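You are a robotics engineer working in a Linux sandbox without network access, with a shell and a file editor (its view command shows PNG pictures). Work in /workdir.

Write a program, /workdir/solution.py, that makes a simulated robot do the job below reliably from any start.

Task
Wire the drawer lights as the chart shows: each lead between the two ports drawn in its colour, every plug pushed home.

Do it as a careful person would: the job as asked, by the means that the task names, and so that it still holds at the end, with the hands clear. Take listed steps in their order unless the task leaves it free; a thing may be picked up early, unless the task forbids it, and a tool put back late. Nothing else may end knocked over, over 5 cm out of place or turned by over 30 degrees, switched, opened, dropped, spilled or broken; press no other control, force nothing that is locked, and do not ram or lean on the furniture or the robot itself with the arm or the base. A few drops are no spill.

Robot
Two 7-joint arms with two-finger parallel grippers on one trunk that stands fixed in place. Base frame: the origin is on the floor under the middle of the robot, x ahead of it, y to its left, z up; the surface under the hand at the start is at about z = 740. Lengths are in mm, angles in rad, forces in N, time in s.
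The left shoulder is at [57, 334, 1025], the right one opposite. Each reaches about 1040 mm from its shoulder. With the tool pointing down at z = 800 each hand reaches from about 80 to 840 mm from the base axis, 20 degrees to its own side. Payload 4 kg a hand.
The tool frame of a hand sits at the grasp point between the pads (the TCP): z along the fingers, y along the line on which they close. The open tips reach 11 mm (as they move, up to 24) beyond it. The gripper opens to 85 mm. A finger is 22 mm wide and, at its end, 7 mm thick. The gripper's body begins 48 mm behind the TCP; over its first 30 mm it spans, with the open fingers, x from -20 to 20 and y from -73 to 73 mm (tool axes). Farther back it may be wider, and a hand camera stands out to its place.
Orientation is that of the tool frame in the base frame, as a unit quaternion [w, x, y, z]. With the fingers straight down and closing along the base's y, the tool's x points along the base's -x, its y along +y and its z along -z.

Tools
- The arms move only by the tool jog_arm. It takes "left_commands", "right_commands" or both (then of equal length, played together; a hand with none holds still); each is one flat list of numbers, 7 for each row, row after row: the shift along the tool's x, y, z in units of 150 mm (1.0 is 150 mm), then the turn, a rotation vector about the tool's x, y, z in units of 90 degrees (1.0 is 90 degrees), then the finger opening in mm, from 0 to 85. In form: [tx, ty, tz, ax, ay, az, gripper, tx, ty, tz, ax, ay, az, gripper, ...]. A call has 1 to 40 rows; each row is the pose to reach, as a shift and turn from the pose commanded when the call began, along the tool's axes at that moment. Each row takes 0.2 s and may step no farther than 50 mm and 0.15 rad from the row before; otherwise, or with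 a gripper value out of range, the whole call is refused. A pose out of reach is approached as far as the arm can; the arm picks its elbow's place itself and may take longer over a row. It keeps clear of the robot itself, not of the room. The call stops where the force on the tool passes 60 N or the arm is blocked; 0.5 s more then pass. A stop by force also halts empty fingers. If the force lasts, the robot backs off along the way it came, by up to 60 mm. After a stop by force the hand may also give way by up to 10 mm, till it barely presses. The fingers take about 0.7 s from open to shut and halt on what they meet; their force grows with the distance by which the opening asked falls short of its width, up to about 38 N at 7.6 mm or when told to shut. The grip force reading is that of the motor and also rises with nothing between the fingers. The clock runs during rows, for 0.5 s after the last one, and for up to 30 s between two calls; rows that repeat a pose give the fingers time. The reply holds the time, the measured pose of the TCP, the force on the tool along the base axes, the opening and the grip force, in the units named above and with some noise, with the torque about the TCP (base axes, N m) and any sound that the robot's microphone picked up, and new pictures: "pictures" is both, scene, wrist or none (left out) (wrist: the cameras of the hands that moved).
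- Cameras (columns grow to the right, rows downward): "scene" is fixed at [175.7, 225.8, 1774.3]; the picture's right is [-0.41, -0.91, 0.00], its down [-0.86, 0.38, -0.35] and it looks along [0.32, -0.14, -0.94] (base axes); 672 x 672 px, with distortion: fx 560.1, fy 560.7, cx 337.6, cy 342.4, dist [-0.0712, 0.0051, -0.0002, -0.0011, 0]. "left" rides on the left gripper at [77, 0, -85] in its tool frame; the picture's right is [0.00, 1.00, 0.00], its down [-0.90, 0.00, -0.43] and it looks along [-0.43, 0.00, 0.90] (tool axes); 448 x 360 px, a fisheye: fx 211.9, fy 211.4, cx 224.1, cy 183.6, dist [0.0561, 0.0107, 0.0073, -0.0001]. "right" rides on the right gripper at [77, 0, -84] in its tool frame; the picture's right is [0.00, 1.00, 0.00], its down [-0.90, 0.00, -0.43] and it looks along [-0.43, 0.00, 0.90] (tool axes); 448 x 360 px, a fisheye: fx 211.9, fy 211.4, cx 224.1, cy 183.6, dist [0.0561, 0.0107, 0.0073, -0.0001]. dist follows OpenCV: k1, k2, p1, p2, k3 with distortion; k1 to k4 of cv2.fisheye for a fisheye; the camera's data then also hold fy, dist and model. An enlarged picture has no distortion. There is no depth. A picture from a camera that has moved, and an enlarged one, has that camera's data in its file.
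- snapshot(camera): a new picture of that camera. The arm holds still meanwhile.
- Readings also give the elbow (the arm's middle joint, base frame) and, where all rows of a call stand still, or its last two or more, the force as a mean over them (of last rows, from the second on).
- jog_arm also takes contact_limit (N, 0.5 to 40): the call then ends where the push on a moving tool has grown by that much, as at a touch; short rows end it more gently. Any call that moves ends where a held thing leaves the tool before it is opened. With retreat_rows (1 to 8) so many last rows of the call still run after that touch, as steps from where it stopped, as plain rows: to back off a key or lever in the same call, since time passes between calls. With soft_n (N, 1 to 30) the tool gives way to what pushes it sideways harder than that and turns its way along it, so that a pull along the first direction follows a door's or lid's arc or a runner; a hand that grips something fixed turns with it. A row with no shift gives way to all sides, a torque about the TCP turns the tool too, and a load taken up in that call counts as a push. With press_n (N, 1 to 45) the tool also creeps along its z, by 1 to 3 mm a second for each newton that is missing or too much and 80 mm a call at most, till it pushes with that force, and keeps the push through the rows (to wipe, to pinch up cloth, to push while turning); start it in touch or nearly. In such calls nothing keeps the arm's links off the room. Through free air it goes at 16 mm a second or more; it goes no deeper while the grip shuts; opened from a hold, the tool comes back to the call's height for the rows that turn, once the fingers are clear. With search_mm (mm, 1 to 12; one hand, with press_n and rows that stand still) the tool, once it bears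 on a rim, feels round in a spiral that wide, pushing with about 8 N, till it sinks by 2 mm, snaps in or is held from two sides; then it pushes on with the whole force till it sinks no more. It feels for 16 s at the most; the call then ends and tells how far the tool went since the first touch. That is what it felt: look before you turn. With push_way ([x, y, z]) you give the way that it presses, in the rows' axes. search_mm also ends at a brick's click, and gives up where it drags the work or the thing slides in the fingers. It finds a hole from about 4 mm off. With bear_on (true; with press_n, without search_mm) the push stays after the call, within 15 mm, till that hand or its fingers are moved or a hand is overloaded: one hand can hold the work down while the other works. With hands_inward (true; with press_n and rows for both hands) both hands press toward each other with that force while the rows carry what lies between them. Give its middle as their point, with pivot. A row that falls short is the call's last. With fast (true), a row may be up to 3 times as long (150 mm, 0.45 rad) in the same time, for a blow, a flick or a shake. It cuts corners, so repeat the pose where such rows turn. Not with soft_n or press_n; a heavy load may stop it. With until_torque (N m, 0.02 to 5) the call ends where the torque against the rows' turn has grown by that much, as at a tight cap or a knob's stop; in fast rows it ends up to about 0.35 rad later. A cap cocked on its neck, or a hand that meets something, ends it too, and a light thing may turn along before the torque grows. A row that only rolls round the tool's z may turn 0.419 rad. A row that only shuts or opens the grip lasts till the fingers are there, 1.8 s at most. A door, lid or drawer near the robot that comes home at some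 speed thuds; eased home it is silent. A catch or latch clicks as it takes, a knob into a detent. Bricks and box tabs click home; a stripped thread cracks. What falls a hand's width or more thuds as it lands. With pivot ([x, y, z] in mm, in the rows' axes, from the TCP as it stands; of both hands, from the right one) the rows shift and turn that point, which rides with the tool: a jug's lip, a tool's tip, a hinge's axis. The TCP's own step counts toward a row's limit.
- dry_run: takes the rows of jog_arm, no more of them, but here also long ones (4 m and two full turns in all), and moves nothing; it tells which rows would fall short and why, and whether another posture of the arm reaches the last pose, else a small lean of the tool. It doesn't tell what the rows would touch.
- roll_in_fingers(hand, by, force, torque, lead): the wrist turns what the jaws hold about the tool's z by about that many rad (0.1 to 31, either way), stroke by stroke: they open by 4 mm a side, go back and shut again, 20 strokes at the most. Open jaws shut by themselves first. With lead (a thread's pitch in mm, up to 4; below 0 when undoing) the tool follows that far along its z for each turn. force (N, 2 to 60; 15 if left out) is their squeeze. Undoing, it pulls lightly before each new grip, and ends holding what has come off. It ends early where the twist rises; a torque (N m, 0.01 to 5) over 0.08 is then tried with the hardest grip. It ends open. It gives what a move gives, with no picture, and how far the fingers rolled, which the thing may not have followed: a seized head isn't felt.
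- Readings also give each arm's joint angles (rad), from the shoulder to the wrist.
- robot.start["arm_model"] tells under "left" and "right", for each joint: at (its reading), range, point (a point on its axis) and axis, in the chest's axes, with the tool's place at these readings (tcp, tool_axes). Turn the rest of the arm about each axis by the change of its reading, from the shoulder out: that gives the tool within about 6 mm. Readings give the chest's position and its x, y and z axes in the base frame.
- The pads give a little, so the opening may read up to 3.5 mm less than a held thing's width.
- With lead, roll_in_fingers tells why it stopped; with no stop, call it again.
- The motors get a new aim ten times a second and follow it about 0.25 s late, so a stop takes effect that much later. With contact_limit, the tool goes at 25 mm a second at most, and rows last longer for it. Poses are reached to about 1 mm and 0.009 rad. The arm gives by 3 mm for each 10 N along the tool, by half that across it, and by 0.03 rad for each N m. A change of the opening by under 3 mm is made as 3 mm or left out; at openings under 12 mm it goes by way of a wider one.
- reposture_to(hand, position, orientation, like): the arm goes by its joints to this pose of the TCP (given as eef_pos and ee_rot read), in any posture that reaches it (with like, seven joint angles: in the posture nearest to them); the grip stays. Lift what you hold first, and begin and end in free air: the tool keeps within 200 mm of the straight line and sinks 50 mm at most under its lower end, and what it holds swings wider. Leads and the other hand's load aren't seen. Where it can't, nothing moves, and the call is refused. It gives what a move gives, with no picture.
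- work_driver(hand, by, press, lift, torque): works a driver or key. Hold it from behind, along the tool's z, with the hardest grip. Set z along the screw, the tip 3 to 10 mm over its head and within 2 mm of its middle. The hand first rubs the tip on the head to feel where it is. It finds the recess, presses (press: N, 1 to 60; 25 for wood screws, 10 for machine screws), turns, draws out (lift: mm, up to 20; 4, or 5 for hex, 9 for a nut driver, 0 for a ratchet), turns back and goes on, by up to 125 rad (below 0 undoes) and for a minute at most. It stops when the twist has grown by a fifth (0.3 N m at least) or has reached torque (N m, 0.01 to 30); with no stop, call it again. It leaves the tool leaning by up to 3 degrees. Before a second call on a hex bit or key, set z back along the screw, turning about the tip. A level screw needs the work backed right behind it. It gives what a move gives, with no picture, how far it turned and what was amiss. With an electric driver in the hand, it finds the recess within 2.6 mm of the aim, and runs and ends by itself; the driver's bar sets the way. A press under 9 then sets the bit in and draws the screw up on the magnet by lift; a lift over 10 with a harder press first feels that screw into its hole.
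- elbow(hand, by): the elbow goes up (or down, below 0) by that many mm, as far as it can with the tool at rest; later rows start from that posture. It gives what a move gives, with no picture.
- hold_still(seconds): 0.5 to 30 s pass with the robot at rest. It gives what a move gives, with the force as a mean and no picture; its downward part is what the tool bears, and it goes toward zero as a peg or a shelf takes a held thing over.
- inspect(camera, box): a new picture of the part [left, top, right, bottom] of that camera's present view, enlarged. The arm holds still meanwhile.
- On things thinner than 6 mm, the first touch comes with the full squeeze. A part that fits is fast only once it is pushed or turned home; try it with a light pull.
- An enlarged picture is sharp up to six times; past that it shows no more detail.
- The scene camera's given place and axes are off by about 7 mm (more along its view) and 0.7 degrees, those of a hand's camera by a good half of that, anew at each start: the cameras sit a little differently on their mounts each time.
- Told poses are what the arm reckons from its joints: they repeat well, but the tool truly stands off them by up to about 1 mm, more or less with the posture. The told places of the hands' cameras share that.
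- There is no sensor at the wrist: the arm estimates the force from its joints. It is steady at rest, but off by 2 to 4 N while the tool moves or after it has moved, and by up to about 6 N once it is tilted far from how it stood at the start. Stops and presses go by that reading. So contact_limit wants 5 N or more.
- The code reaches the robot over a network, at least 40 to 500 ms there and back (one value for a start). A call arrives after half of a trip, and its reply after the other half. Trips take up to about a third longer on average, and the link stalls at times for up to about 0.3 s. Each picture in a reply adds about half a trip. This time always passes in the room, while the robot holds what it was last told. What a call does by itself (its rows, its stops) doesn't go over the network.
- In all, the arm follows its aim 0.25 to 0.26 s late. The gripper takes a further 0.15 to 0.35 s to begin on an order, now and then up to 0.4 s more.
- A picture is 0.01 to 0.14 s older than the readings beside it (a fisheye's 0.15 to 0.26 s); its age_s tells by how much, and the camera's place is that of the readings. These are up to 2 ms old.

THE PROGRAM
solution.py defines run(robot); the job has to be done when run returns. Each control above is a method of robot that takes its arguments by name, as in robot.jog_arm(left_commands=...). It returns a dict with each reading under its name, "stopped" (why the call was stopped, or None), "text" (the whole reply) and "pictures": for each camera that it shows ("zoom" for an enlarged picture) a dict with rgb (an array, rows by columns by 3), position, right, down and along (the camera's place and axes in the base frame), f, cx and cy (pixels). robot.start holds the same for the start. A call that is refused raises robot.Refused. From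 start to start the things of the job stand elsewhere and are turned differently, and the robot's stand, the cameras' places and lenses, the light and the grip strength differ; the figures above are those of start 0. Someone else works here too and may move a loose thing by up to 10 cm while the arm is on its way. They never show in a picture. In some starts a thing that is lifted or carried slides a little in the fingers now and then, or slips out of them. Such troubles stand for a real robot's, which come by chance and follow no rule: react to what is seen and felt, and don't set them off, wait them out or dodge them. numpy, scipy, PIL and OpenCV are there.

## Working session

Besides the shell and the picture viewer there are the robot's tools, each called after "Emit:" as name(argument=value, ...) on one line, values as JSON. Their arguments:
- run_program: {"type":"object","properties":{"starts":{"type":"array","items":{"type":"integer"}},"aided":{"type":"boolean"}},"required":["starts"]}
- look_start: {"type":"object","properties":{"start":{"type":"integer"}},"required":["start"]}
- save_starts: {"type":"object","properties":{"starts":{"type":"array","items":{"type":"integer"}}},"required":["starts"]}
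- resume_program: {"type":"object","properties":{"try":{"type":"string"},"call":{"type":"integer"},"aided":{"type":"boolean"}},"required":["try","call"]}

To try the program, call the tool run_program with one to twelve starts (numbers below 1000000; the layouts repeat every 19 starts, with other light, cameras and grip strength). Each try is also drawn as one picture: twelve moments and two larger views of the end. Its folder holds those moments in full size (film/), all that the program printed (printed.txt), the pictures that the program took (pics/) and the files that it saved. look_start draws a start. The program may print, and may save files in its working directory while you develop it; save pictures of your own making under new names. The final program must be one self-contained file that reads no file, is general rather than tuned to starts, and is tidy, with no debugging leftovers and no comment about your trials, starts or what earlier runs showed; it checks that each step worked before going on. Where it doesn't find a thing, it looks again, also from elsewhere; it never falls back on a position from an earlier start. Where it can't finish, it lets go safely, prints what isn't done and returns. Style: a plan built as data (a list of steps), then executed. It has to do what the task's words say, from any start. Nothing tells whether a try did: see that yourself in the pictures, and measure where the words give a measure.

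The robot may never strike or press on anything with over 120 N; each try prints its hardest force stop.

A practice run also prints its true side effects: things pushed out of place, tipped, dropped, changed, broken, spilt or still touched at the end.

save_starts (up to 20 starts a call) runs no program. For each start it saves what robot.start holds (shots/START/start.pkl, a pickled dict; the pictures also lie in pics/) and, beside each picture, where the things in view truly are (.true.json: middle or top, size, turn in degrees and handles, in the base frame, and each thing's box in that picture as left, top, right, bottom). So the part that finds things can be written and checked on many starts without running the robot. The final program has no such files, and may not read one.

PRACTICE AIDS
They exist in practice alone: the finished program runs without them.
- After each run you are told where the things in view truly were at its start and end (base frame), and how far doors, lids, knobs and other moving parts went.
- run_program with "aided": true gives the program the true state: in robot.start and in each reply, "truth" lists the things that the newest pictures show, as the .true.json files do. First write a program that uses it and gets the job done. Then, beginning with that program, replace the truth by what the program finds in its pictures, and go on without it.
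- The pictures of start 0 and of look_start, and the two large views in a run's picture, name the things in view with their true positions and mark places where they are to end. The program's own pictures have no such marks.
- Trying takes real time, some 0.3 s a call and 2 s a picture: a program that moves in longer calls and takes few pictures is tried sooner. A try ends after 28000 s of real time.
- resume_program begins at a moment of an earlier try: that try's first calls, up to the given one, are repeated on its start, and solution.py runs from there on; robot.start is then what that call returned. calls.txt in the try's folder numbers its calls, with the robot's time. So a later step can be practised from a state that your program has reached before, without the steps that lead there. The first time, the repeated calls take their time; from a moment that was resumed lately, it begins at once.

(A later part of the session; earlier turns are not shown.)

```bash
cd /workdir; cat src/a_head.py src/b_arm.py
```

```text
"""Wire the drawer lights as the chart shows.

The hand cameras are calibrated on the ports of the rail, the chart is read, and a plan (a list of
steps) is made from it.  For each port a plug of its colour is then found, picked from the table,
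measured in the fingers, aimed at the port, pushed home and checked.

Lengths are in mm, forces in N and angles in degrees.
"""
import contextlib
import functools
import itertools
from collections import Counter, namedtuple

import cv2
import numpy as np
from scipy import ndimage
from scipy.optimize import least_squares
from scipy.spatial import KDTree
from scipy.spatial.transform import Rotation

UP = np.array([0.0, 0.0, 1.0])
TABLE_Z = 740.0
PORT_HEIGHT = 34.0                    # of the ports over the table
RING_RADIUS = 7.7                     # a port is a dark hole in a pale ring
BOARD_EDGE, TABLE_DEPTH = 10.0, 335.0    # how far before the ports the rail's board and the table end
TABLE_END = 185.0                     # the table goes on at least this far beyond the outer ports
LOOP = 195.0                          # a wired lead hangs over the table up to this far before the ports
BARREL, PIN_TIP, TAIL_END = 13.1, 21.6, -23.6    # a plug, along its axis from the middle of its barrel
BARREL_RADIUS = 6.35


class Trouble(Exception):
    """A step did not work; it may be tried again."""


# ---------------------------------------------------------------- geometry

def unit(v):
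    return v / np.linalg.norm(v, axis=-1, keepdims=True)


def wrap(angle):
    return (angle + 180.0) % 360.0 - 180.0


def heading(yaw, rise=0.0):
    """The direction that is turned left from x by yaw and climbs by rise."""
    yaw, rise = np.radians([yaw, rise])
    return np.array([np.cos(yaw) * np.cos(rise), np.sin(yaw) * np.cos(rise), np.sin(rise)])


def yaw_of(v):
    return float(np.degrees(np.arctan2(v[1], v[0])))


def rise_of(v):
    return float(np.degrees(np.arctan2(v[2], np.hypot(v[0], v[1]))))


def count_near(points, others, distance):
    """How many of the points lie within that distance of one of the others."""
    return int(np.sum(KDTree(others).query(points)[0] < distance)) if len(points) and len(others) else 0


@functools.lru_cache(maxsize=4096)
def tool_axes(yaw, pitch, roll):
    return Rotation.from_euler("ZXY", [yaw, roll, -pitch], degrees=True).as_matrix() @ np.diag([-1.0, 1.0, -1.0])


class Pose(namedtuple("Pose", "at yaw pitch roll", defaults=(0.0, 0.0, 0.0))):
    """A pose of the tool.  With no angles the fingers point down and the camera looks along x;
    pitch swings the fingertips forward, roll swings them to the left."""

    @property
    def axes(self):
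        return tool_axes(self.yaw, self.pitch, self.roll)

    def shifted(self, by):
        return self._replace(at=self.at + by)

    def at_height(self, z):
        return self._replace(at=np.array([self.at[0], self.at[1], z]))

    def toward(self, other, part):
        return Pose(*(a + part * (b - a) for a, b in zip(self, other)))

    def putting(self, point, where):
        """The same orientation, placed so that a point of the tool frame lies at where."""
        return self._replace(at=np.asarray(where, float) - self.axes @ point)


def read_pose(position, quaternion):
    w, x, y, z = quaternion
    axes = Rotation.from_quat([x, y, z, w]).as_matrix() @ np.diag([-1.0, 1.0, -1.0])
    yaw, roll, pitch = Rotation.from_matrix(axes).as_euler("ZXY", degrees=True)
    return Pose(np.array(position, float), yaw, -pitch, roll)


class View:
    """An enlarged picture and its pinhole camera, corrected by the error of the camera's mount."""

    def __init__(self, picture, mount):
        self.picture = picture
        self.rgb = picture["rgb"]
        told = np.array([picture["right"], picture["down"], picture["along"]], float).T
        self.at = np.array(picture["position"], float) + told @ mount[:3]
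        self.axes = told @ Rotation.from_rotvec(mount[3:], degrees=True).as_matrix()
        self.f = picture["f"]
        self.middle = np.array([picture["cx"], picture["cy"]]) - 0.5

    def project(self, points):
        local = (points - self.at) @ self.axes
        return self.middle + self.f * local[..., :2] / np.maximum(local[..., 2:], 1e-3)

    def rays(self, pixels):
        flat = (np.asarray(pixels, float) - self.middle) / self.f
        return unit(np.concatenate([flat, np.ones_like(flat[..., :1])], axis=-1) @ self.axes.T)

    def on_plane(self, pixels, point, normal):
        rays = self.rays(pixels)
        return self.at + rays * (((point - self.at) @ normal) / (rays @ normal))[..., None]

    def sees(self, points):
        pixels = self.project(points)
        return np.all((pixels >= 0) & (pixels <= np.array(self.rgb.shape[1::-1]) - 1), axis=-1)

    def sees_past_fingers(self, points):
        local = (points - self.at) @ self.axes
        return self.sees(points) & (local[..., 1] < 0.09 * local[..., 2])

    def sample(self, image, points):
        """The values of an image of this view at a two-dimensional array of points in space."""
        pixels = self.project(points).astype(np.float32)
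        return cv2.remap(image, pixels[..., 0], pixels[..., 1], cv2.INTER_LINEAR,
                         borderMode=cv2.BORDER_REPLICATE)


# ---------------------------------------------------------------- the arms

class Arm:
    """One arm with its gripper and its camera."""

    WRIST = 310.0                  # from the TCP back to the middle of the wrist
    REACH = (265.0, 700.0)         # comfortable distances from the shoulder to the wrist

    def __init__(self, robot, name):
        self.robot, self.name = robot, name
        self.side = 1.0 if name == "left" else -1.0
        self.reply = robot.start
        self.aim = read_pose(self.reading("eef_pos"), self.reading("ee_rot"))
        self.grip = 85.0
        self.heard = ""
        self.mount = np.zeros(6)
        self.home = Pose(np.array([400.0, self.side * 400.0, TABLE_Z + 300.0]))
        self.shoulder = np.array(robot.start["chest position"]) + robot.start["arm_model"][name]["point"][1]
        self.lens = robot.start["pictures"][name]
        lens_axes = np.array([self.lens["right"], self.lens["down"], self.lens["along"]]).T
        self.camera_at = (self.lens["position"] - self.aim.at) @ self.aim.axes
        self.camera_axes = self.aim.axes.T @ lens_axes

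    def note(self, reply):
        self.reply = reply
        self.heard += "".join(line for line in reply["text"].splitlines() if line.startswith("heard"))

    def reading(self, what):
        return self.reply[f"{self.name}_{what}"]

    @property
    def pose(self):
        pose = read_pose(self.reading("eef_pos"), self.reading("ee_rot"))
        return pose._replace(yaw=self.aim.yaw + wrap(pose.yaw - self.aim.yaw))

    def overreach(self, pose):
        """By how far a pose lies outside the arm's comfortable reach."""
        span = np.linalg.norm(pose.at - self.WRIST * pose.axes[:, 2] - self.shoulder)
        return max(0.0, self.REACH[0] - span, span - self.REACH[1])

    def leaning(self, pose):
        """The pose with the least lean away from the shoulder that brings it within reach."""
        away = pose.at - self.shoulder
        ahead, left = unit(np.array([away @ heading(pose.yaw), away @ heading(pose.yaw + 90.0)]))
        poses = [pose._replace(pitch=lean * ahead, roll=lean * left) for lean in range(0, 33, 8)]
        return min(poses, key=self.overreach)

    def commands(self, poses):
        """The rows for these poses.  They count from the pose last commanded."""
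        axes, rows = self.aim.axes, []
        for pose in poses:
            turn = Rotation.from_matrix(axes.T @ pose.axes).as_rotvec(degrees=True)
            rows += [*((pose.at - self.aim.at) @ axes / 150.0), *(turn / 90.0), self.grip]
        return {f"{self.name}_commands": [float(value) for value in rows]}

    def rows_through(self, stations, step, turn_step=8.0):
        rows, last = [], self.aim
        for pose in stations:
            turn = sum(abs(a - b) for a, b in zip(last[1:], pose[1:]))
            count = int(np.ceil(max(np.linalg.norm(pose.at - last.at) / step, turn / turn_step, 1)))
            rows += [last.toward(pose, (k + 1) / count) for k in range(count)]
            last = pose
        return rows

    def can_reach(self, *stations):
        reply = self.robot.dry_run(**self.commands(self.rows_through(stations, 150.0, 45.0)))
        return "fall short" not in reply["text"]

    def jog(self, poses, **options):
        """Run these rows and tell whether they ran to their end."""
        for first in range(0, len(poses), 40):
            rows = poses[first:first + 40]
            self.note(self.robot.jog_arm(**self.commands(rows), **options))
            self.aim = rows[-1]
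            if self.reply["stopped"]:
                self.aim = rows[len(rows) // 2]
                self.aim = self.pose
                return False
        return True

    def move(self, *stations, step=45.0, grip=None, **options):
        """Go through the stations and make sure that the last one is reached."""
        self.grip = self.grip if grip is None else grip
        goal = stations[-1]
        for way in (stations, [goal]):
            if not self.jog(self.rows_through(way, step) + [goal], **options):
                raise Trouble(self.reply["stopped"].partition(";")[0])
            pose = self.pose
            gap, turn = np.linalg.norm(pose.at - goal.at), Rotation.from_matrix(pose.axes.T @ goal.axes).magnitude()
            if gap < 4.0 and turn < 0.04:
                self.aim = goal.toward(pose, 0.3)
                return
            self.aim = pose
            if np.linalg.norm(self.reading("contact_force")) > 8.0:
                break
        raise Trouble(f"the {self.name} arm fell short of {np.round(goal.at)}")

    def feel_along(self, stations, limit, step=15.0):
        """Go through the stations as far as nothing holds the tool back.  Tells whether nothing did."""
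        free = self.jog(self.rows_through(stations, step), contact_limit=limit)
        self.aim = self.pose
        return free

    def settle(self, pose, point=np.zeros(3), **options):
        """Move to a pose and trim it, until this point of the tool is where it should be."""
        for _ in range(3):
            self.move(pose, **options)
            self.aim = self.pose
            if np.linalg.norm(self.aim.at - pose.at + (self.aim.axes - pose.axes) @ point) < 0.45:
                return

        self.grip = opening
        self.jog([self.aim] * 3)
        return self.reading("opening")

    def route(self, pose, over=TABLE_Z + 120.0):
        """The stations on the way to a pose, over the things on the table."""
        if np.linalg.norm((pose.at - self.aim.at)[:2]) < 15.0 and abs(pose.yaw - self.aim.yaw) < 15.0:
            return [pose]
        return [end.at_height(over) for end in (self.aim, pose) if end.at[2] < over] + [pose]

    def travel(self, pose, over=TABLE_Z + 120.0, grip=None):
        self.move(*self.route(pose, over), grip=grip)

    def park(self):
        if np.linalg.norm(self.aim.at - self.home.at) > 10.0:
            self.travel(self.home)

    def take_working_posture(self):
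        """Turn the wrist over, so that the tool can swivel far to both sides.  That is done with
        the tool nearly in line with the forearm, where it hardly moves the hand."""
        for pitch, x in ((32.0, 500.0), (40.0, 540.0), (25.0, 460.0), (36.0, 560.0)):
            pose = Pose(np.array([x, self.side * 300.0, TABLE_Z + 220.0]), pitch=pitch)
            self.travel(pose)
            qx, qy, qz, qw = Rotation.from_matrix(pose.axes).as_quat()
            try:
                self.reply = self.robot.reposture_to(
                    hand=self.name, position=[float(v) for v in pose.at], orientation=[qw, qx, qy, qz],
                    like=[self.side * 0.5, 0.25, self.side * 0.5, 2.2, self.side * 2.4, -0.3, self.side * 0.7])
            except self.robot.Refused:
                continue
            self.aim = self.pose
            self.travel(self.home)
            joints = self.reading("joint angles")
            if joints[1] > 0.0 > joints[5] and self.side * joints[4] > 0.0:
                return
        self.travel(self.home)

    def facing(self, target, distance, pose, dip=0.0):
        """The pose with that orientation from which the camera sees the target at that distance,
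        dip degrees under the middle of its picture."""
        sight = self.camera_axes @ np.array([0.0, np.sin(np.radians(dip)), np.cos(np.radians(dip))])
        return pose.putting(self.camera_at + self.mount_shift + distance * sight, target)

    @property
    def mount_shift(self):
        return self.camera_axes @ self.mount[:3]

    def zoom(self, box):
        self.note(self.robot.hold_still(seconds=0.7))
        picture = self.robot.inspect(camera=self.name, box=[float(v) for v in box])["pictures"]["zoom"]
        return View(picture, self.mount)

    def zoom_ahead(self, left, top, right, bottom):
        """An enlarged picture of a box whose sides are given from the middle of the lens."""
        x, y = self.lens["cx"], self.lens["cy"]
        return self.zoom([x + left, max(y + top, 0.0), x + right, y + bottom])

    def look_at(self, target, radius):
        """An enlarged picture of what lies within the radius round the target."""
        pose, lens = self.pose, self.lens
        x, y, z = ((target - pose.at) @ pose.axes - self.camera_at - self.mount_shift) @ self.camera_axes
        angle = np.arctan2(np.hypot(x, y), z)
        bent = angle * (1.0 + sum(k * angle ** (2 * n + 2) for n, k in enumerate(lens["dist"])))
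        middle = np.array([lens["cx"], lens["cy"]]) + lens["f"] * bent * unit(np.array([x, y]) + 1e-9)
        half = max(37.0, lens["f"] * np.arctan2(radius, np.linalg.norm([x, y, z])))
        size = np.array(lens["rgb"].shape[1::-1]) - 1.0
        middle = np.clip(middle, 20.0, size - 20.0)
        return self.zoom([*np.maximum(middle - half, 0.0), *np.minimum(middle + half, size)])
```

```bash
cd /workdir; cat src/c_ports.py src/d_colour.py src/e_plugs.py
```

```text
# ---------------------------------------------------------------- the rail and its ports

def circle(radius, count, across):
    angles = np.linspace(0.0, 2.0 * np.pi, count, endpoint=False)[:, None]
    return radius * (np.cos(angles) * across + np.sin(angles) * UP)


def hole_middle(view, grey, near, inward):
    """The middle of the dark hole close to a point, in the upright plane through that point."""
    across = np.cross(UP, inward)
    u, v = np.meshgrid(np.arange(-5.0, 5.01, 0.125), np.arange(-5.0, 5.01, 0.125))
    radius = np.hypot(u, v)
    for _ in range(4):
        patch = view.sample(grey, near + u[..., None] * across + v[..., None] * UP)
        dark, pale = np.median(patch[radius < 1.5]), np.median(patch[(radius > 4.4) & (radius < 5.0)])
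        weight = np.clip(2.0 * (pale - patch) / max(pale - dark, 1.0) - 0.5, 0.0, 1.0) * (radius < 5.0) + 1e-6
        near = near + across * np.average(u, weights=weight) + UP * np.average(v, weights=weight)
    return near


def port_likeness(view, grey, points, inward):
    """For each point, up to 1: how cleanly a dark hole in a pale ring shows there."""
    across = np.cross(UP, inward)
    hole = view.sample(grey, points[:, None] + np.vstack([circle(r, 8, across) for r in (0.6, 1.5)]))
    ring = view.sample(grey, points[:, None] + np.vstack([circle(r, 16, across) for r in (4.9, 6.2)]))
    contrast = ring.mean(axis=1) - hole.mean(axis=1)
    margin = np.percentile(ring, 6, axis=1) - hole.max(axis=1)
    whole = view.sees(points[:, None] + circle(RING_RADIUS, 8, across)).all(axis=1)
    return margin / np.maximum(contrast, 1.0) * (contrast > 0.25 * ring.mean(axis=1) + 5.0) * whole


def find_ports(view, inward):
    """The ports in a picture, placed as if they were at their usual height."""
    grey = cv2.GaussianBlur(view.rgb.astype(np.float32).mean(axis=2), (0, 0), 0.6)
    spots = []
    for size in (1.2, 2.0, 3.3, 5.5, 9.0):
        dip = cv2.GaussianBlur(grey, (0, 0), 1.8 * size) - cv2.GaussianBlur(grey, (0, 0), size)
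        spots.append(np.argwhere((dip == ndimage.maximum_filter(dip, int(3 * size) | 1)) & (dip > 3.0))[:, ::-1])
    spots = np.vstack(spots)
    spots = spots[view.rays(spots)[:, 2] < -0.2]
    if not len(spots):
        return []
    points = view.on_plane(spots, (TABLE_Z + PORT_HEIGHT) * UP, UP)
    ports = []
    for point in points[port_likeness(view, grey, points, inward) > 0.2]:
        if all(np.linalg.norm(point - port) > 8.0 for port in ports):
            point = hole_middle(view, grey, point, inward)
            if port_likeness(view, grey, point[None], inward)[0] > 0.6:
                ports.append(point)
    return ports


class Port(namedtuple("Port", "at colour seen")):
    """A port, the colour that the chart gives it, and where each hand's camera places it."""

    def place_for(self, arm):
        return self.seen.get(arm.name, self.at)


class Rail:
    """The line on which the ports lie.  Places are given as (before, along): how far before the
    ports' faces, and how far to the left."""

    def __init__(self, points):
        points = np.array(points)
        self.origin = points.mean(axis=0)
        self.yaw = -np.degrees(np.arctan(np.polyfit(points[:, 1], points[:, 0], 1)[0]))
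        self.inward, self.leftward = heading(self.yaw), heading(self.yaw + 90.0)
        self.table = self.origin[2] - PORT_HEIGHT
        self.ports = []           # from left to right
        self.wired = set()        # numbers of the ports that hold their plug

    def before(self, point):
        return (self.origin - point) @ self.inward

    def along(self, point):
        return point @ self.leftward

    def place(self, before, along, height):
        """The point at that place and that height over the table."""
        point = self.origin - before * self.inward + (along - self.along(self.origin)) * self.leftward
        return point + (height - PORT_HEIGHT) * UP

    def numbers_of(self, colour):
        return [number for number, port in enumerate(self.ports) if port.colour == colour]

    def anchors_of(self, colour):
        """The ports in which a lead is plugged already."""
        return [self.ports[number].at for number in self.numbers_of(colour) if number in self.wired]

    def span_of(self, colour):
        """How far along the rail the right and the left port of a lead lie."""
        return sorted(self.along(self.ports[number].at) for number in self.numbers_of(colour))

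    def covered(self, points, colours, margin=0.0):
        """How many of these leads, once they are wired, hang over each point."""
        return sum((self.along(points) > right - 25.0 - margin) & (self.along(points) < left + 25.0 + margin)
                   & (self.before(points) < LOOP + margin) for right, left in map(self.span_of, colours))

    def outside(self, points, margin=0.0):
        """By how far each point misses the bare table before the rail, less a margin all round."""
        misses = [BOARD_EDGE - self.before(points), self.before(points) - TABLE_DEPTH]
        if self.ports:
            left, right = (self.along(self.ports[number].at) for number in (0, -1))
            misses += [self.along(points) - left - TABLE_END, right - TABLE_END - self.along(points)]
        return np.maximum(np.max(misses, axis=0) + margin, 0.0)

    def grid(self, nearest, farthest):
        """Places for a plug on the table, between these distances before the rail."""
        left, right = (self.along(self.ports[number].at) for number in (0, -1))
        return np.array([self.place(before, along, BARREL_RADIUS) for before in range(nearest, farthest + 1, 21)
                         for along in np.arange(right - 150.0, left + 100.0, 20.0)])

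    def cramps(self, spot, yaw):
        """Whether a hand that reaches down to the table there would meet a device or a wired plug."""
        forward, left = heading(yaw), heading(yaw + 90.0)
        stubs = [self.ports[n].at - out * self.inward - spot for n in self.wired for out in range(0, 51, 5)]
        return (self.before(spot) < 4.0 + 18.0 * abs(forward @ self.inward) + 52.0 * abs(left @ self.inward)
                or any(abs(stub @ forward) < 16.0 and abs(stub @ left) < 26.0 for stub in stubs))


def longest_row(points, tolerance):
    """The most points that lie on one line across the robot's front."""
    best = []
    for a, b in itertools.combinations(points, 2):
        if abs(a[1] - b[1]) > max(30.0, 3.0 * abs(a[0] - b[0])):
            normal = unit(np.cross(UP, b - a))
            row = [p for p in points if abs((p - a) @ normal) < tolerance]
            best = max(best, row, key=len)
    return best


def glimpse_rail(arm):
    """Find the rail roughly, from afar."""
    for x, y, height in ((400, 170, 200), (500, 120, 170), (330, 100, 200), (500, 270, 170), (580, 170, 200)):
        arm.travel(Pose(np.array([x, arm.side * y, TABLE_Z + height]), pitch=15.0))
        row = longest_row(find_ports(arm.zoom_ahead(-90, -44, 90, 136), heading(0.0)), 4.0)
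        if len(row) >= 3:
            return Rail(row)
    raise Trouble("the rail of ports was not found")


def adjust(sightings, guesses, port_z=None):
    """Bundle adjustment: the error of the camera's mount and the places of the ports."""
    def misfit(x):
        places, out = x[6:].reshape(-1, 3), [x[:3] / 20.0, x[3:6] / 2.0]
        for picture, numbers, pixels in sightings:
            view = View(picture, x[:6])
            scale = np.linalg.norm(places[numbers] - view.at, axis=1, keepdims=True) / view.f
            out.append(((view.project(places[numbers]) - pixels) * scale).ravel())
        return np.concatenate(out + [0.3 * (places[:, 2] - (port_z or np.median(places[:, 2])))])

    fit = least_squares(misfit, np.concatenate([np.zeros(6), np.ravel(guesses)]), loss="soft_l1", f_scale=0.3)
    return fit.x[:6], fit.x[6:].reshape(-1, 3)


def survey_rail(arm, stride):
    """Look along the rail as far as the arm reaches.  Returns the sightings and the ports' rough places."""
    rail = glimpse_rail(arm)
    arm.mount = np.zeros(6)
    sightings, guesses = [], []

    def station(along, yaw=0.0, pitch=15.0, distance=190.0):
        return arm.facing(rail.place(0.0, along, PORT_HEIGHT), distance, Pose(None, rail.yaw + yaw, pitch))

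    def observe(pose, half):
        arm.travel(pose, over=TABLE_Z + 100.0)
        view = arm.zoom_ahead(-half, -half, half, half)
        seen = [p for p in find_ports(view, rail.inward) if abs(rail.before(p)) < 30.0]
        numbers = []
        for point in seen:
            gaps = [abs(rail.along(point - guess)) for guess in guesses] + [18.0]
            numbers.append(int(np.argmin(gaps)))
            if numbers[-1] == len(guesses):
                guesses.append(point)
        if seen:
            sightings.append((view.picture, numbers, view.project(np.array(seen))))
        return seen

    centre = rail.along(rail.origin)
    for way in (arm.side, -arm.side):
        along = centre if way == arm.side else centre + way * stride
        while arm.side * along > -130.0 and not arm.overreach(station(along, pitch=22.0)):
            seen = observe(station(along, pitch=22.0 if arm.overreach(station(along)) else 15.0), 125)
            if len(guesses) >= 3:
                rail = Rail(longest_row(guesses, 8.0))
            if not any(way * (rail.along(p) - along) > 10.0 for p in seen):
                break
            along += way * stride
    middle = min((rail.along(g) for g in guesses), key=lambda along: abs(along - arm.side * 130.0))
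    for yaw, pitch, distance in ((30, 25, 170), (30, 2, 200), (-30, 2, 200), (-30, 25, 170), (0, 28, 240)):
        observe(station(middle, yaw, pitch, distance), 90)
    return sightings, guesses


def calibrate(arm, sightings, guesses, port_z=None):
    """Set the arm's camera right and return the ports that it saw more than once."""
    arm.mount, places = adjust(sightings, guesses, port_z)
    counts = Counter(number for _, numbers, _ in sightings for number in numbers)
    ports = longest_row([place for number, place in enumerate(places) if counts[number] > 1], 3.0)
    if len(ports) < 3:
        raise Trouble(f"the {arm.name} camera saw too few ports")
    return ports

# ---------------------------------------------------------------- colours and the chart

HUES = {"red": 2.0, "orange": 22.0, "yellow": 46.0, "green": 134.0, "blue": 221.0, "purple": 276.0}
COLOURS = [*HUES, "black"]


def disc(width):
    return cv2.getStructuringElement(cv2.MORPH_ELLIPSE, (width, width))


def balanced(rgb):
    """The picture scaled so that its grey background is (1, 1, 1)."""
    image = rgb.astype(np.float32) + 1.0
    pixels = image[::4, ::4].reshape(-1, 3)
    level = pixels.max(axis=1)
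    grey = pixels.min(axis=1) > 0.62 * level
    grey &= level >= np.percentile(level[grey], 45) if grey.any() else True
    return image / (np.median(pixels[grey], axis=0) if grey.any() else np.float32(128.0))


def colour_strengths(image):
    """For each colour, how strongly each pixel of a balanced picture shows it (about 0.5 in full)."""
    hue = cv2.cvtColor(image, cv2.COLOR_RGB2HSV)[..., 0]
    chroma = image.max(axis=2) - image.min(axis=2)
    vivid = chroma / (image.max(axis=2) + 0.12)
    gaps = np.array([np.abs(wrap(hue - value)) for value in HUES.values()])
    nearest = gaps.argmin(axis=0)
    strengths = {colour: vivid * (nearest == n) * (gaps[n] < 30.0) for n, colour in enumerate(HUES)}
    strengths["black"] = -0.5 * np.log(image.max(axis=2) + 2.0 * np.maximum(chroma - 0.1, 0.0) + 0.05)
    return strengths


def colour_shares(image, width):
    """For each colour, the share (0 to 1) of each pixel that it covers.  Black counts only where it is at most
    width pixels across and much darker than its surroundings, and not in the shadow of another colour."""
    strengths, shares = colour_strengths(image), {}
    for colour in HUES:
        strong = strengths[colour][strengths[colour] > 0.2]
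        full = max(np.percentile(strong, 85), 0.36) if len(strong) > 50 else 0.5
        shares[colour] = np.clip((strengths[colour] / full - 0.45) / 0.3, 0.0, 1.0)
    around = cv2.morphologyEx(np.maximum(strengths["black"], -0.03), cv2.MORPH_OPEN, disc(width))
    dark = cv2.morphologyEx(strengths["black"] - around, cv2.MORPH_CLOSE, disc(7))
    full = np.maximum(cv2.dilate(cv2.blur(dark, (7, 7)), disc(21)), 0.33)
    coloured = cv2.dilate(np.max(list(shares.values()), axis=0), disc(7))
    shares["black"] = np.clip((dark / full - 0.5) / 0.25, 0.0, 1.0) * (1.0 - coloured)
    return shares


def chart_order(view):
    """The colours of the chart's ports from left to right; none if it cannot be read.  Just below the
    drawn devices a line across the sheet meets every lead twice; the longest order that many lines show wins."""
    image = cv2.GaussianBlur(view.rgb.astype(np.float32) + 1.0, (0, 0), 0.5)
    ground = cv2.morphologyEx(cv2.GaussianBlur(image, (0, 0), 0.8), cv2.MORPH_CLOSE, disc(11))
    level = ground.min(axis=2) * (ground.min(axis=2) > 0.65 * ground.max(axis=2))
    inked = image / ground
    strengths = colour_strengths(inked)
    ink = np.where(inked.max(axis=2) < 0.6, len(COLOURS), 0).astype(np.uint8)
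    for number, colour in enumerate(HUES):
        ink[(strengths[colour] > 0.2) & (np.ptp(inked, axis=2) > 0.16)] = number + 1
    ink[level < 0.7 * np.percentile(level, 92)] = 255
    votes = {count: Counter() for count in range(2 * len(COLOURS), 2, -2)}
    for angle in range(-24, 25, 2):
        turn = cv2.getRotationMatrix2D((ink.shape[1] / 2, ink.shape[0] / 2), angle, 1.0)
        for row in cv2.warpAffine(ink, turn, ink.shape[::-1], flags=cv2.INTER_NEAREST):
            runs = [list(run) for marked, run in itertools.groupby(row.tolist(), bool) if marked]
            strokes = [255 if len(run) > 10 else max(set(run), key=run.count) for run in runs if len(run) > 1]
            for count, tally in votes.items():
                for order in (strokes[first:first + count] for first in range(len(strokes) - count + 1)):
                    if 255 not in order and all(order.count(number) == 2 for number in order):
                        tally[tuple(COLOURS[number - 1] for number in reversed(order))] += 1
    for tally in votes.values():
        (order, most), (_, next_most) = [*tally.most_common(2), ((), 0), ((), 0)][:2]
        if most >= 8:
            return order if most >= 3 * next_most else ()
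    return ()

# ---------------------------------------------------------------- plugs in pictures


class Plug(namedtuple("Plug", "colour at axis")):
    """The middle of a plug's barrel and the way its pin points."""

    @property
    def tip(self):
        return self.at + PIN_TIP * self.axis

    @property
    def yaw(self):
        return yaw_of(self.axis)

    def into(self, pose):
        """The plug in the frame of the tool."""
        return self._replace(at=(self.at - pose.at) @ pose.axes, axis=self.axis @ pose.axes)

    def out_of(self, pose):
        """A plug given in the frame of the tool, in the base frame."""
        return self._replace(at=pose.at + pose.axes @ self.at, axis=pose.axes @ self.axis)


class TableMap:
    """A picture laid flat on the table at 1 mm a pixel: rows run along yaw, columns to its left."""

    def __init__(self, view, rail, middle, yaw, length, width):
        self.view, self.yaw = view, yaw
        ahead, aside = np.mgrid[-length:length + 1, -width:width + 1].astype(float)
        self.points = middle + ahead[..., None] * heading(yaw) + aside[..., None] * heading(yaw + 90.0)
        shrink = view.f / np.linalg.norm(middle - view.at)
        image = cv2.GaussianBlur(balanced(view.rgb), (0, 0), max(0.3, 0.3 * shrink))
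        self.seen = view.sees_past_fingers(self.points)
        bare = self.seen & (rail.outside(self.points) <= 0.0)
        flat = np.where(bare[..., None], view.sample(image, self.points), np.float32(1.0))
        self.shares = {colour: share.astype(np.float32) for colour, share in colour_shares(flat, 31).items()}

    def holds(self, points):
        """Whether each of these points lies in the seen part of the map."""
        offset = points - self.points[0, 0]
        cells = [offset @ heading(self.yaw + turn) for turn in (0.0, 90.0)]
        return ndimage.map_coordinates(self.seen, cells, order=0)

    def shows(self, point):
        return self.holds(point + 24.0 * np.array([heading(turn) for turn in range(0, 360, 45)])).all()

    def seeming_place(self, point):
        """Where a point above the table shows on the map."""
        return self.view.on_plane(self.view.project(point), self.points[0, 0], UP)

    def cable_places(self, colour):
        """Places at which a cable of this colour runs alone and about straight, with its direction there."""
        share = cv2.GaussianBlur(self.shares[colour], (0, 0), 1.5)
        down, across = np.gradient(share)
        twice = ndimage.gaussian_filter((down + 1j * across) ** 2, 5.0)
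        straight = np.abs(twice) > 0.85 * ndimage.gaussian_filter(down ** 2 + across ** 2, 5.0)
        middle = (share > 0.55) & (share > 0.9 * ndimage.maximum_filter(share, 3))
        thin = cv2.blur(self.shares[colour], (13, 13)) < 0.5
        spots = np.argwhere(straight & middle & thin & ndimage.binary_erosion(self.seen, iterations=16))
        return [Plug(colour, self.points[r, c], heading(self.yaw + 90.0 + np.angle(twice[r, c], deg=True) / 2.0))
                for r, c in spots[np.unique(spots // 8, axis=0, return_index=True)[1]]]

    def near(self, plug):
        """For each pixel, how far it lies ahead of the plug's middle and how far beside its axis."""
        offset = self.points - plug.at
        return offset @ heading(plug.yaw), np.abs(offset @ heading(plug.yaw + 90.0))

    def cables_round(self, plug):
        """The share of each pixel that is covered by cables and plugs other than this plug and its shadow."""
        ahead, aside = self.near(plug)
        ends = (ahead > -50.0) & (ahead < PIN_TIP + 2.0) & (aside < 6.0)
        own = {colour: ends | (np.abs(ahead) < BARREL + margin + 1.0) & (aside < BARREL_RADIUS + margin)
               for colour, margin in ((plug.colour, 2.0), ("black", 6.5))}
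        return np.max([share * ~own.get(colour, np.False_) for colour, share in self.shares.items()], axis=0)

    def clutter(self, plug):
        """The area of cable that lies over the plug's barrel and the area under the fingers that take it."""
        ahead, aside = self.near(plug)
        cables = self.cables_round(plug)
        over = cables[(ahead > -17.0) & (ahead < 12.0) & (aside < BARREL_RADIUS - 0.5)].sum()
        return float(over), float(cables[(ahead > -17.0) & (ahead < 11.0) & (aside < 19.0)].sum())


def plug_pattern(angle):
    """Weights that answer to a plug on the map which points angle degrees left of the rows' way."""
    rows, columns = np.mgrid[-26:27, -26:27]
    c, s = np.cos(np.radians(angle)), np.sin(np.radians(angle))
    ahead, aside = rows * c + columns * s, np.abs(columns * c - rows * s)
    zones = ((1.0, (np.abs(ahead) < 12.5) & (aside < 5.5)),
             (-0.3, (np.abs(ahead) < 13.0) & (aside > 8.0) & (aside < 11.0)),
             (0.35, (ahead < -14.0) & (ahead > -24.0) & (aside < 2.6)),
             (-0.15, (ahead < -17.0) & (ahead > -24.0) & (aside > 5.5) & (aside < 8.0)),
             (-0.4, (ahead > 15.5) & (ahead < 22.0) & (aside < 5.5)))
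    return sum(weight * zone / zone.sum() for weight, zone in zones).astype(np.float32)


PATTERNS = {angle: plug_pattern(angle) for angle in range(0, 360, 10)}


def find_plugs(flat, colour, least=0.9):
    """The plugs of one colour on a map, the clearest first, each with its score."""
    share = flat.shares[colour]
    thick = cv2.blur(share, (9, 9)) > 0.6
    if not thick.any():
        return []
    rows, columns = np.nonzero(thick)
    window = np.s_[max(rows.min() - 35, 0):rows.max() + 36, max(columns.min() - 35, 0):columns.max() + 36]
    scores = np.array([cv2.filter2D(share[window], -1, pattern, borderType=cv2.BORDER_CONSTANT)
                       for pattern in PATTERNS.values()])
    best = scores.max(axis=0) * ndimage.binary_erosion(flat.seen[window], iterations=16, border_value=1)
    found = []
    while best.max() > least:
        spot = np.unravel_index(best.argmax(), best.shape)
        axis = heading(flat.yaw + list(PATTERNS)[scores[:, spot[0], spot[1]].argmax()])
        plug = Plug(colour, flat.points[window][spot], axis)
        found.append((plug, float(best.max())))
        offset = flat.points[window] - plug.at
        best[(np.abs(offset @ axis + 6.0) < 30.0) & (np.abs(offset @ np.cross(UP, axis)) < 10.0)] = 0.0
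    return found


# Rows (along, radius, normal along, normal outward) on the surface of the barrel and of the tail.
FLANK = [(along, BARREL_RADIUS, 0.0, 1.0) for along in np.arange(-11.0, 11.1, 2.0)]
TAIL = [(along, 2.75 + 0.136 * (along - TAIL_END), -0.135, 0.99) for along in np.arange(-22.5, -15.9, 0.8)]


def plug_outline(plug, eye, flanks=True):
    """Points on a plug's outline as seen from the eye, and the outward normal at each."""
    sight = unit(plug.at - eye)
    aside = unit(np.cross(plug.axis, sight))
    away = np.cross(aside, plug.axis)
    slant = (plug.axis @ sight) / (away @ sight)
    points, normals = [], []
    for along, radius, lean, out in FLANK * flanks + TAIL:
        ray = plug.at + along * plug.axis - eye
        cosine = np.clip((-lean * (plug.axis @ ray) - out * radius) / (out * (away @ ray)), -1.0, 1.0)
        for side in (-1.0, 1.0):
            radial = cosine * away + side * np.sqrt(1.0 - cosine ** 2) * aside
            points.append(plug.at + along * plug.axis + radius * radial)
            normals.append(lean * plug.axis + out * radial)
    for end, fillet in ((1.0, 1.2), (-1.0, 1.2)):
        half = -np.sign(end * slant)
        for angle in np.radians(np.arange(-66.0, 67.0, 6.0)):
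            radial = half * np.cos(angle) * away + np.sin(angle) * aside
            if end < 0.0 and abs(np.sin(angle)) * BARREL_RADIUS < 4.6:
                continue
            rim = plug.at + end * (BARREL - fillet) * plug.axis + (BARREL_RADIUS - fillet) * radial
            ray = unit(rim - eye)
            normal = unit(abs(radial @ ray) * end * plug.axis + abs(plug.axis @ ray) * radial)
            points.append(rim + fillet * normal)
            normals.append(normal)
    return np.array(points), np.array(normals)


def edge_offsets(view, strength, points, normals, reach):
    """How far out along each normal the colour ends, and how sure (0 to 1) that edge is."""
    steps = np.arange(-reach - 0.6, reach + 0.65, 0.1)
    lines = points[:, None] + steps[:, None] * normals[:, None]
    fall = -10.0 * ndimage.gaussian_filter1d(view.sample(strength, lines), 2.0, axis=1, order=1)[:, 6:-6]
    where = (fall * np.exp(-0.7 * (steps[6:-6] / reach) ** 2)).argmax(axis=1)
    steepness = fall[np.arange(len(points)), where]
    return steps[6:-6][where], np.clip((steepness - 0.05) / 0.12, 0.0, 1.0) * view.sees(points)


def fit_plug(guess, views, stiffness, flanks=True):
    """Fit the plug's outline to its edges in the views.  Stiffness weighs leaving the guess: shifts
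    ahead, aside and up, then swings of the pin aside and up (mm at the tip).  Blur may make the
    outline swell in each view.  Returns the plug and the share of its outline that was found."""
    aside = unit(np.cross(UP, guess.axis))
    frame = np.array([guess.axis, aside, np.cross(guess.axis, aside)])
    strengths = [cv2.GaussianBlur(colour_strengths(balanced(v.rgb))[guess.colour], (0, 0), 1.0) for v in views]
    stiffness = np.diag([*stiffness] + [1.0] * len(views))
    state, plug = np.zeros(len(stiffness)), guess
    for reach in (5.0, 4.0, 3.0, 2.0, 1.5, 1.0, 0.7, 0.7):
        slopes, offsets, weights = [], [], []
        for view, strength, swell in zip(views, strengths, np.eye(len(views))):
            points, normals = plug_outline(plug, view.at, flanks)
            offset, sure = edge_offsets(view, strength, points + (swell @ state[5:]) * normals, normals, reach)
            lever = ((points - plug.at) @ plug.axis / PIN_TIP)[:, None]
            swelling = np.tile(swell, (len(points), 1))
            slopes.append(np.hstack([normals @ frame.T, lever * (normals @ frame[1:].T), swelling]))
            offsets.append(offset)
            weights.append(sure)
        slopes, offsets, weights = np.vstack(slopes), np.concatenate(offsets), np.concatenate(weights)
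        change, firm = np.zeros(len(state)), stiffness + np.diag([0.0] * 5 + [300.0 * (reach > 1.0)] * len(views))
        for tolerance in (0.6, 0.25, 0.25, 0.25, 0.25):
            weighted = slopes.T * weights / (1.0 + ((offsets - slopes @ change) / (reach * tolerance)) ** 2)
            change = np.linalg.solve(weighted @ slopes + firm, weighted @ offsets - firm @ state)
        state = state + change
        plug = guess._replace(at=guess.at + state[:3] @ frame, axis=unit(guess.axis + state[3:5] @ frame[1:] / PIN_TIP))
    fit_plug.state, fit_plug.left = state, offsets - slopes @ change  # dev
    return plug, float(np.mean((weights > 0.3) & (np.abs(offsets - slopes @ change) < 0.4)))
```

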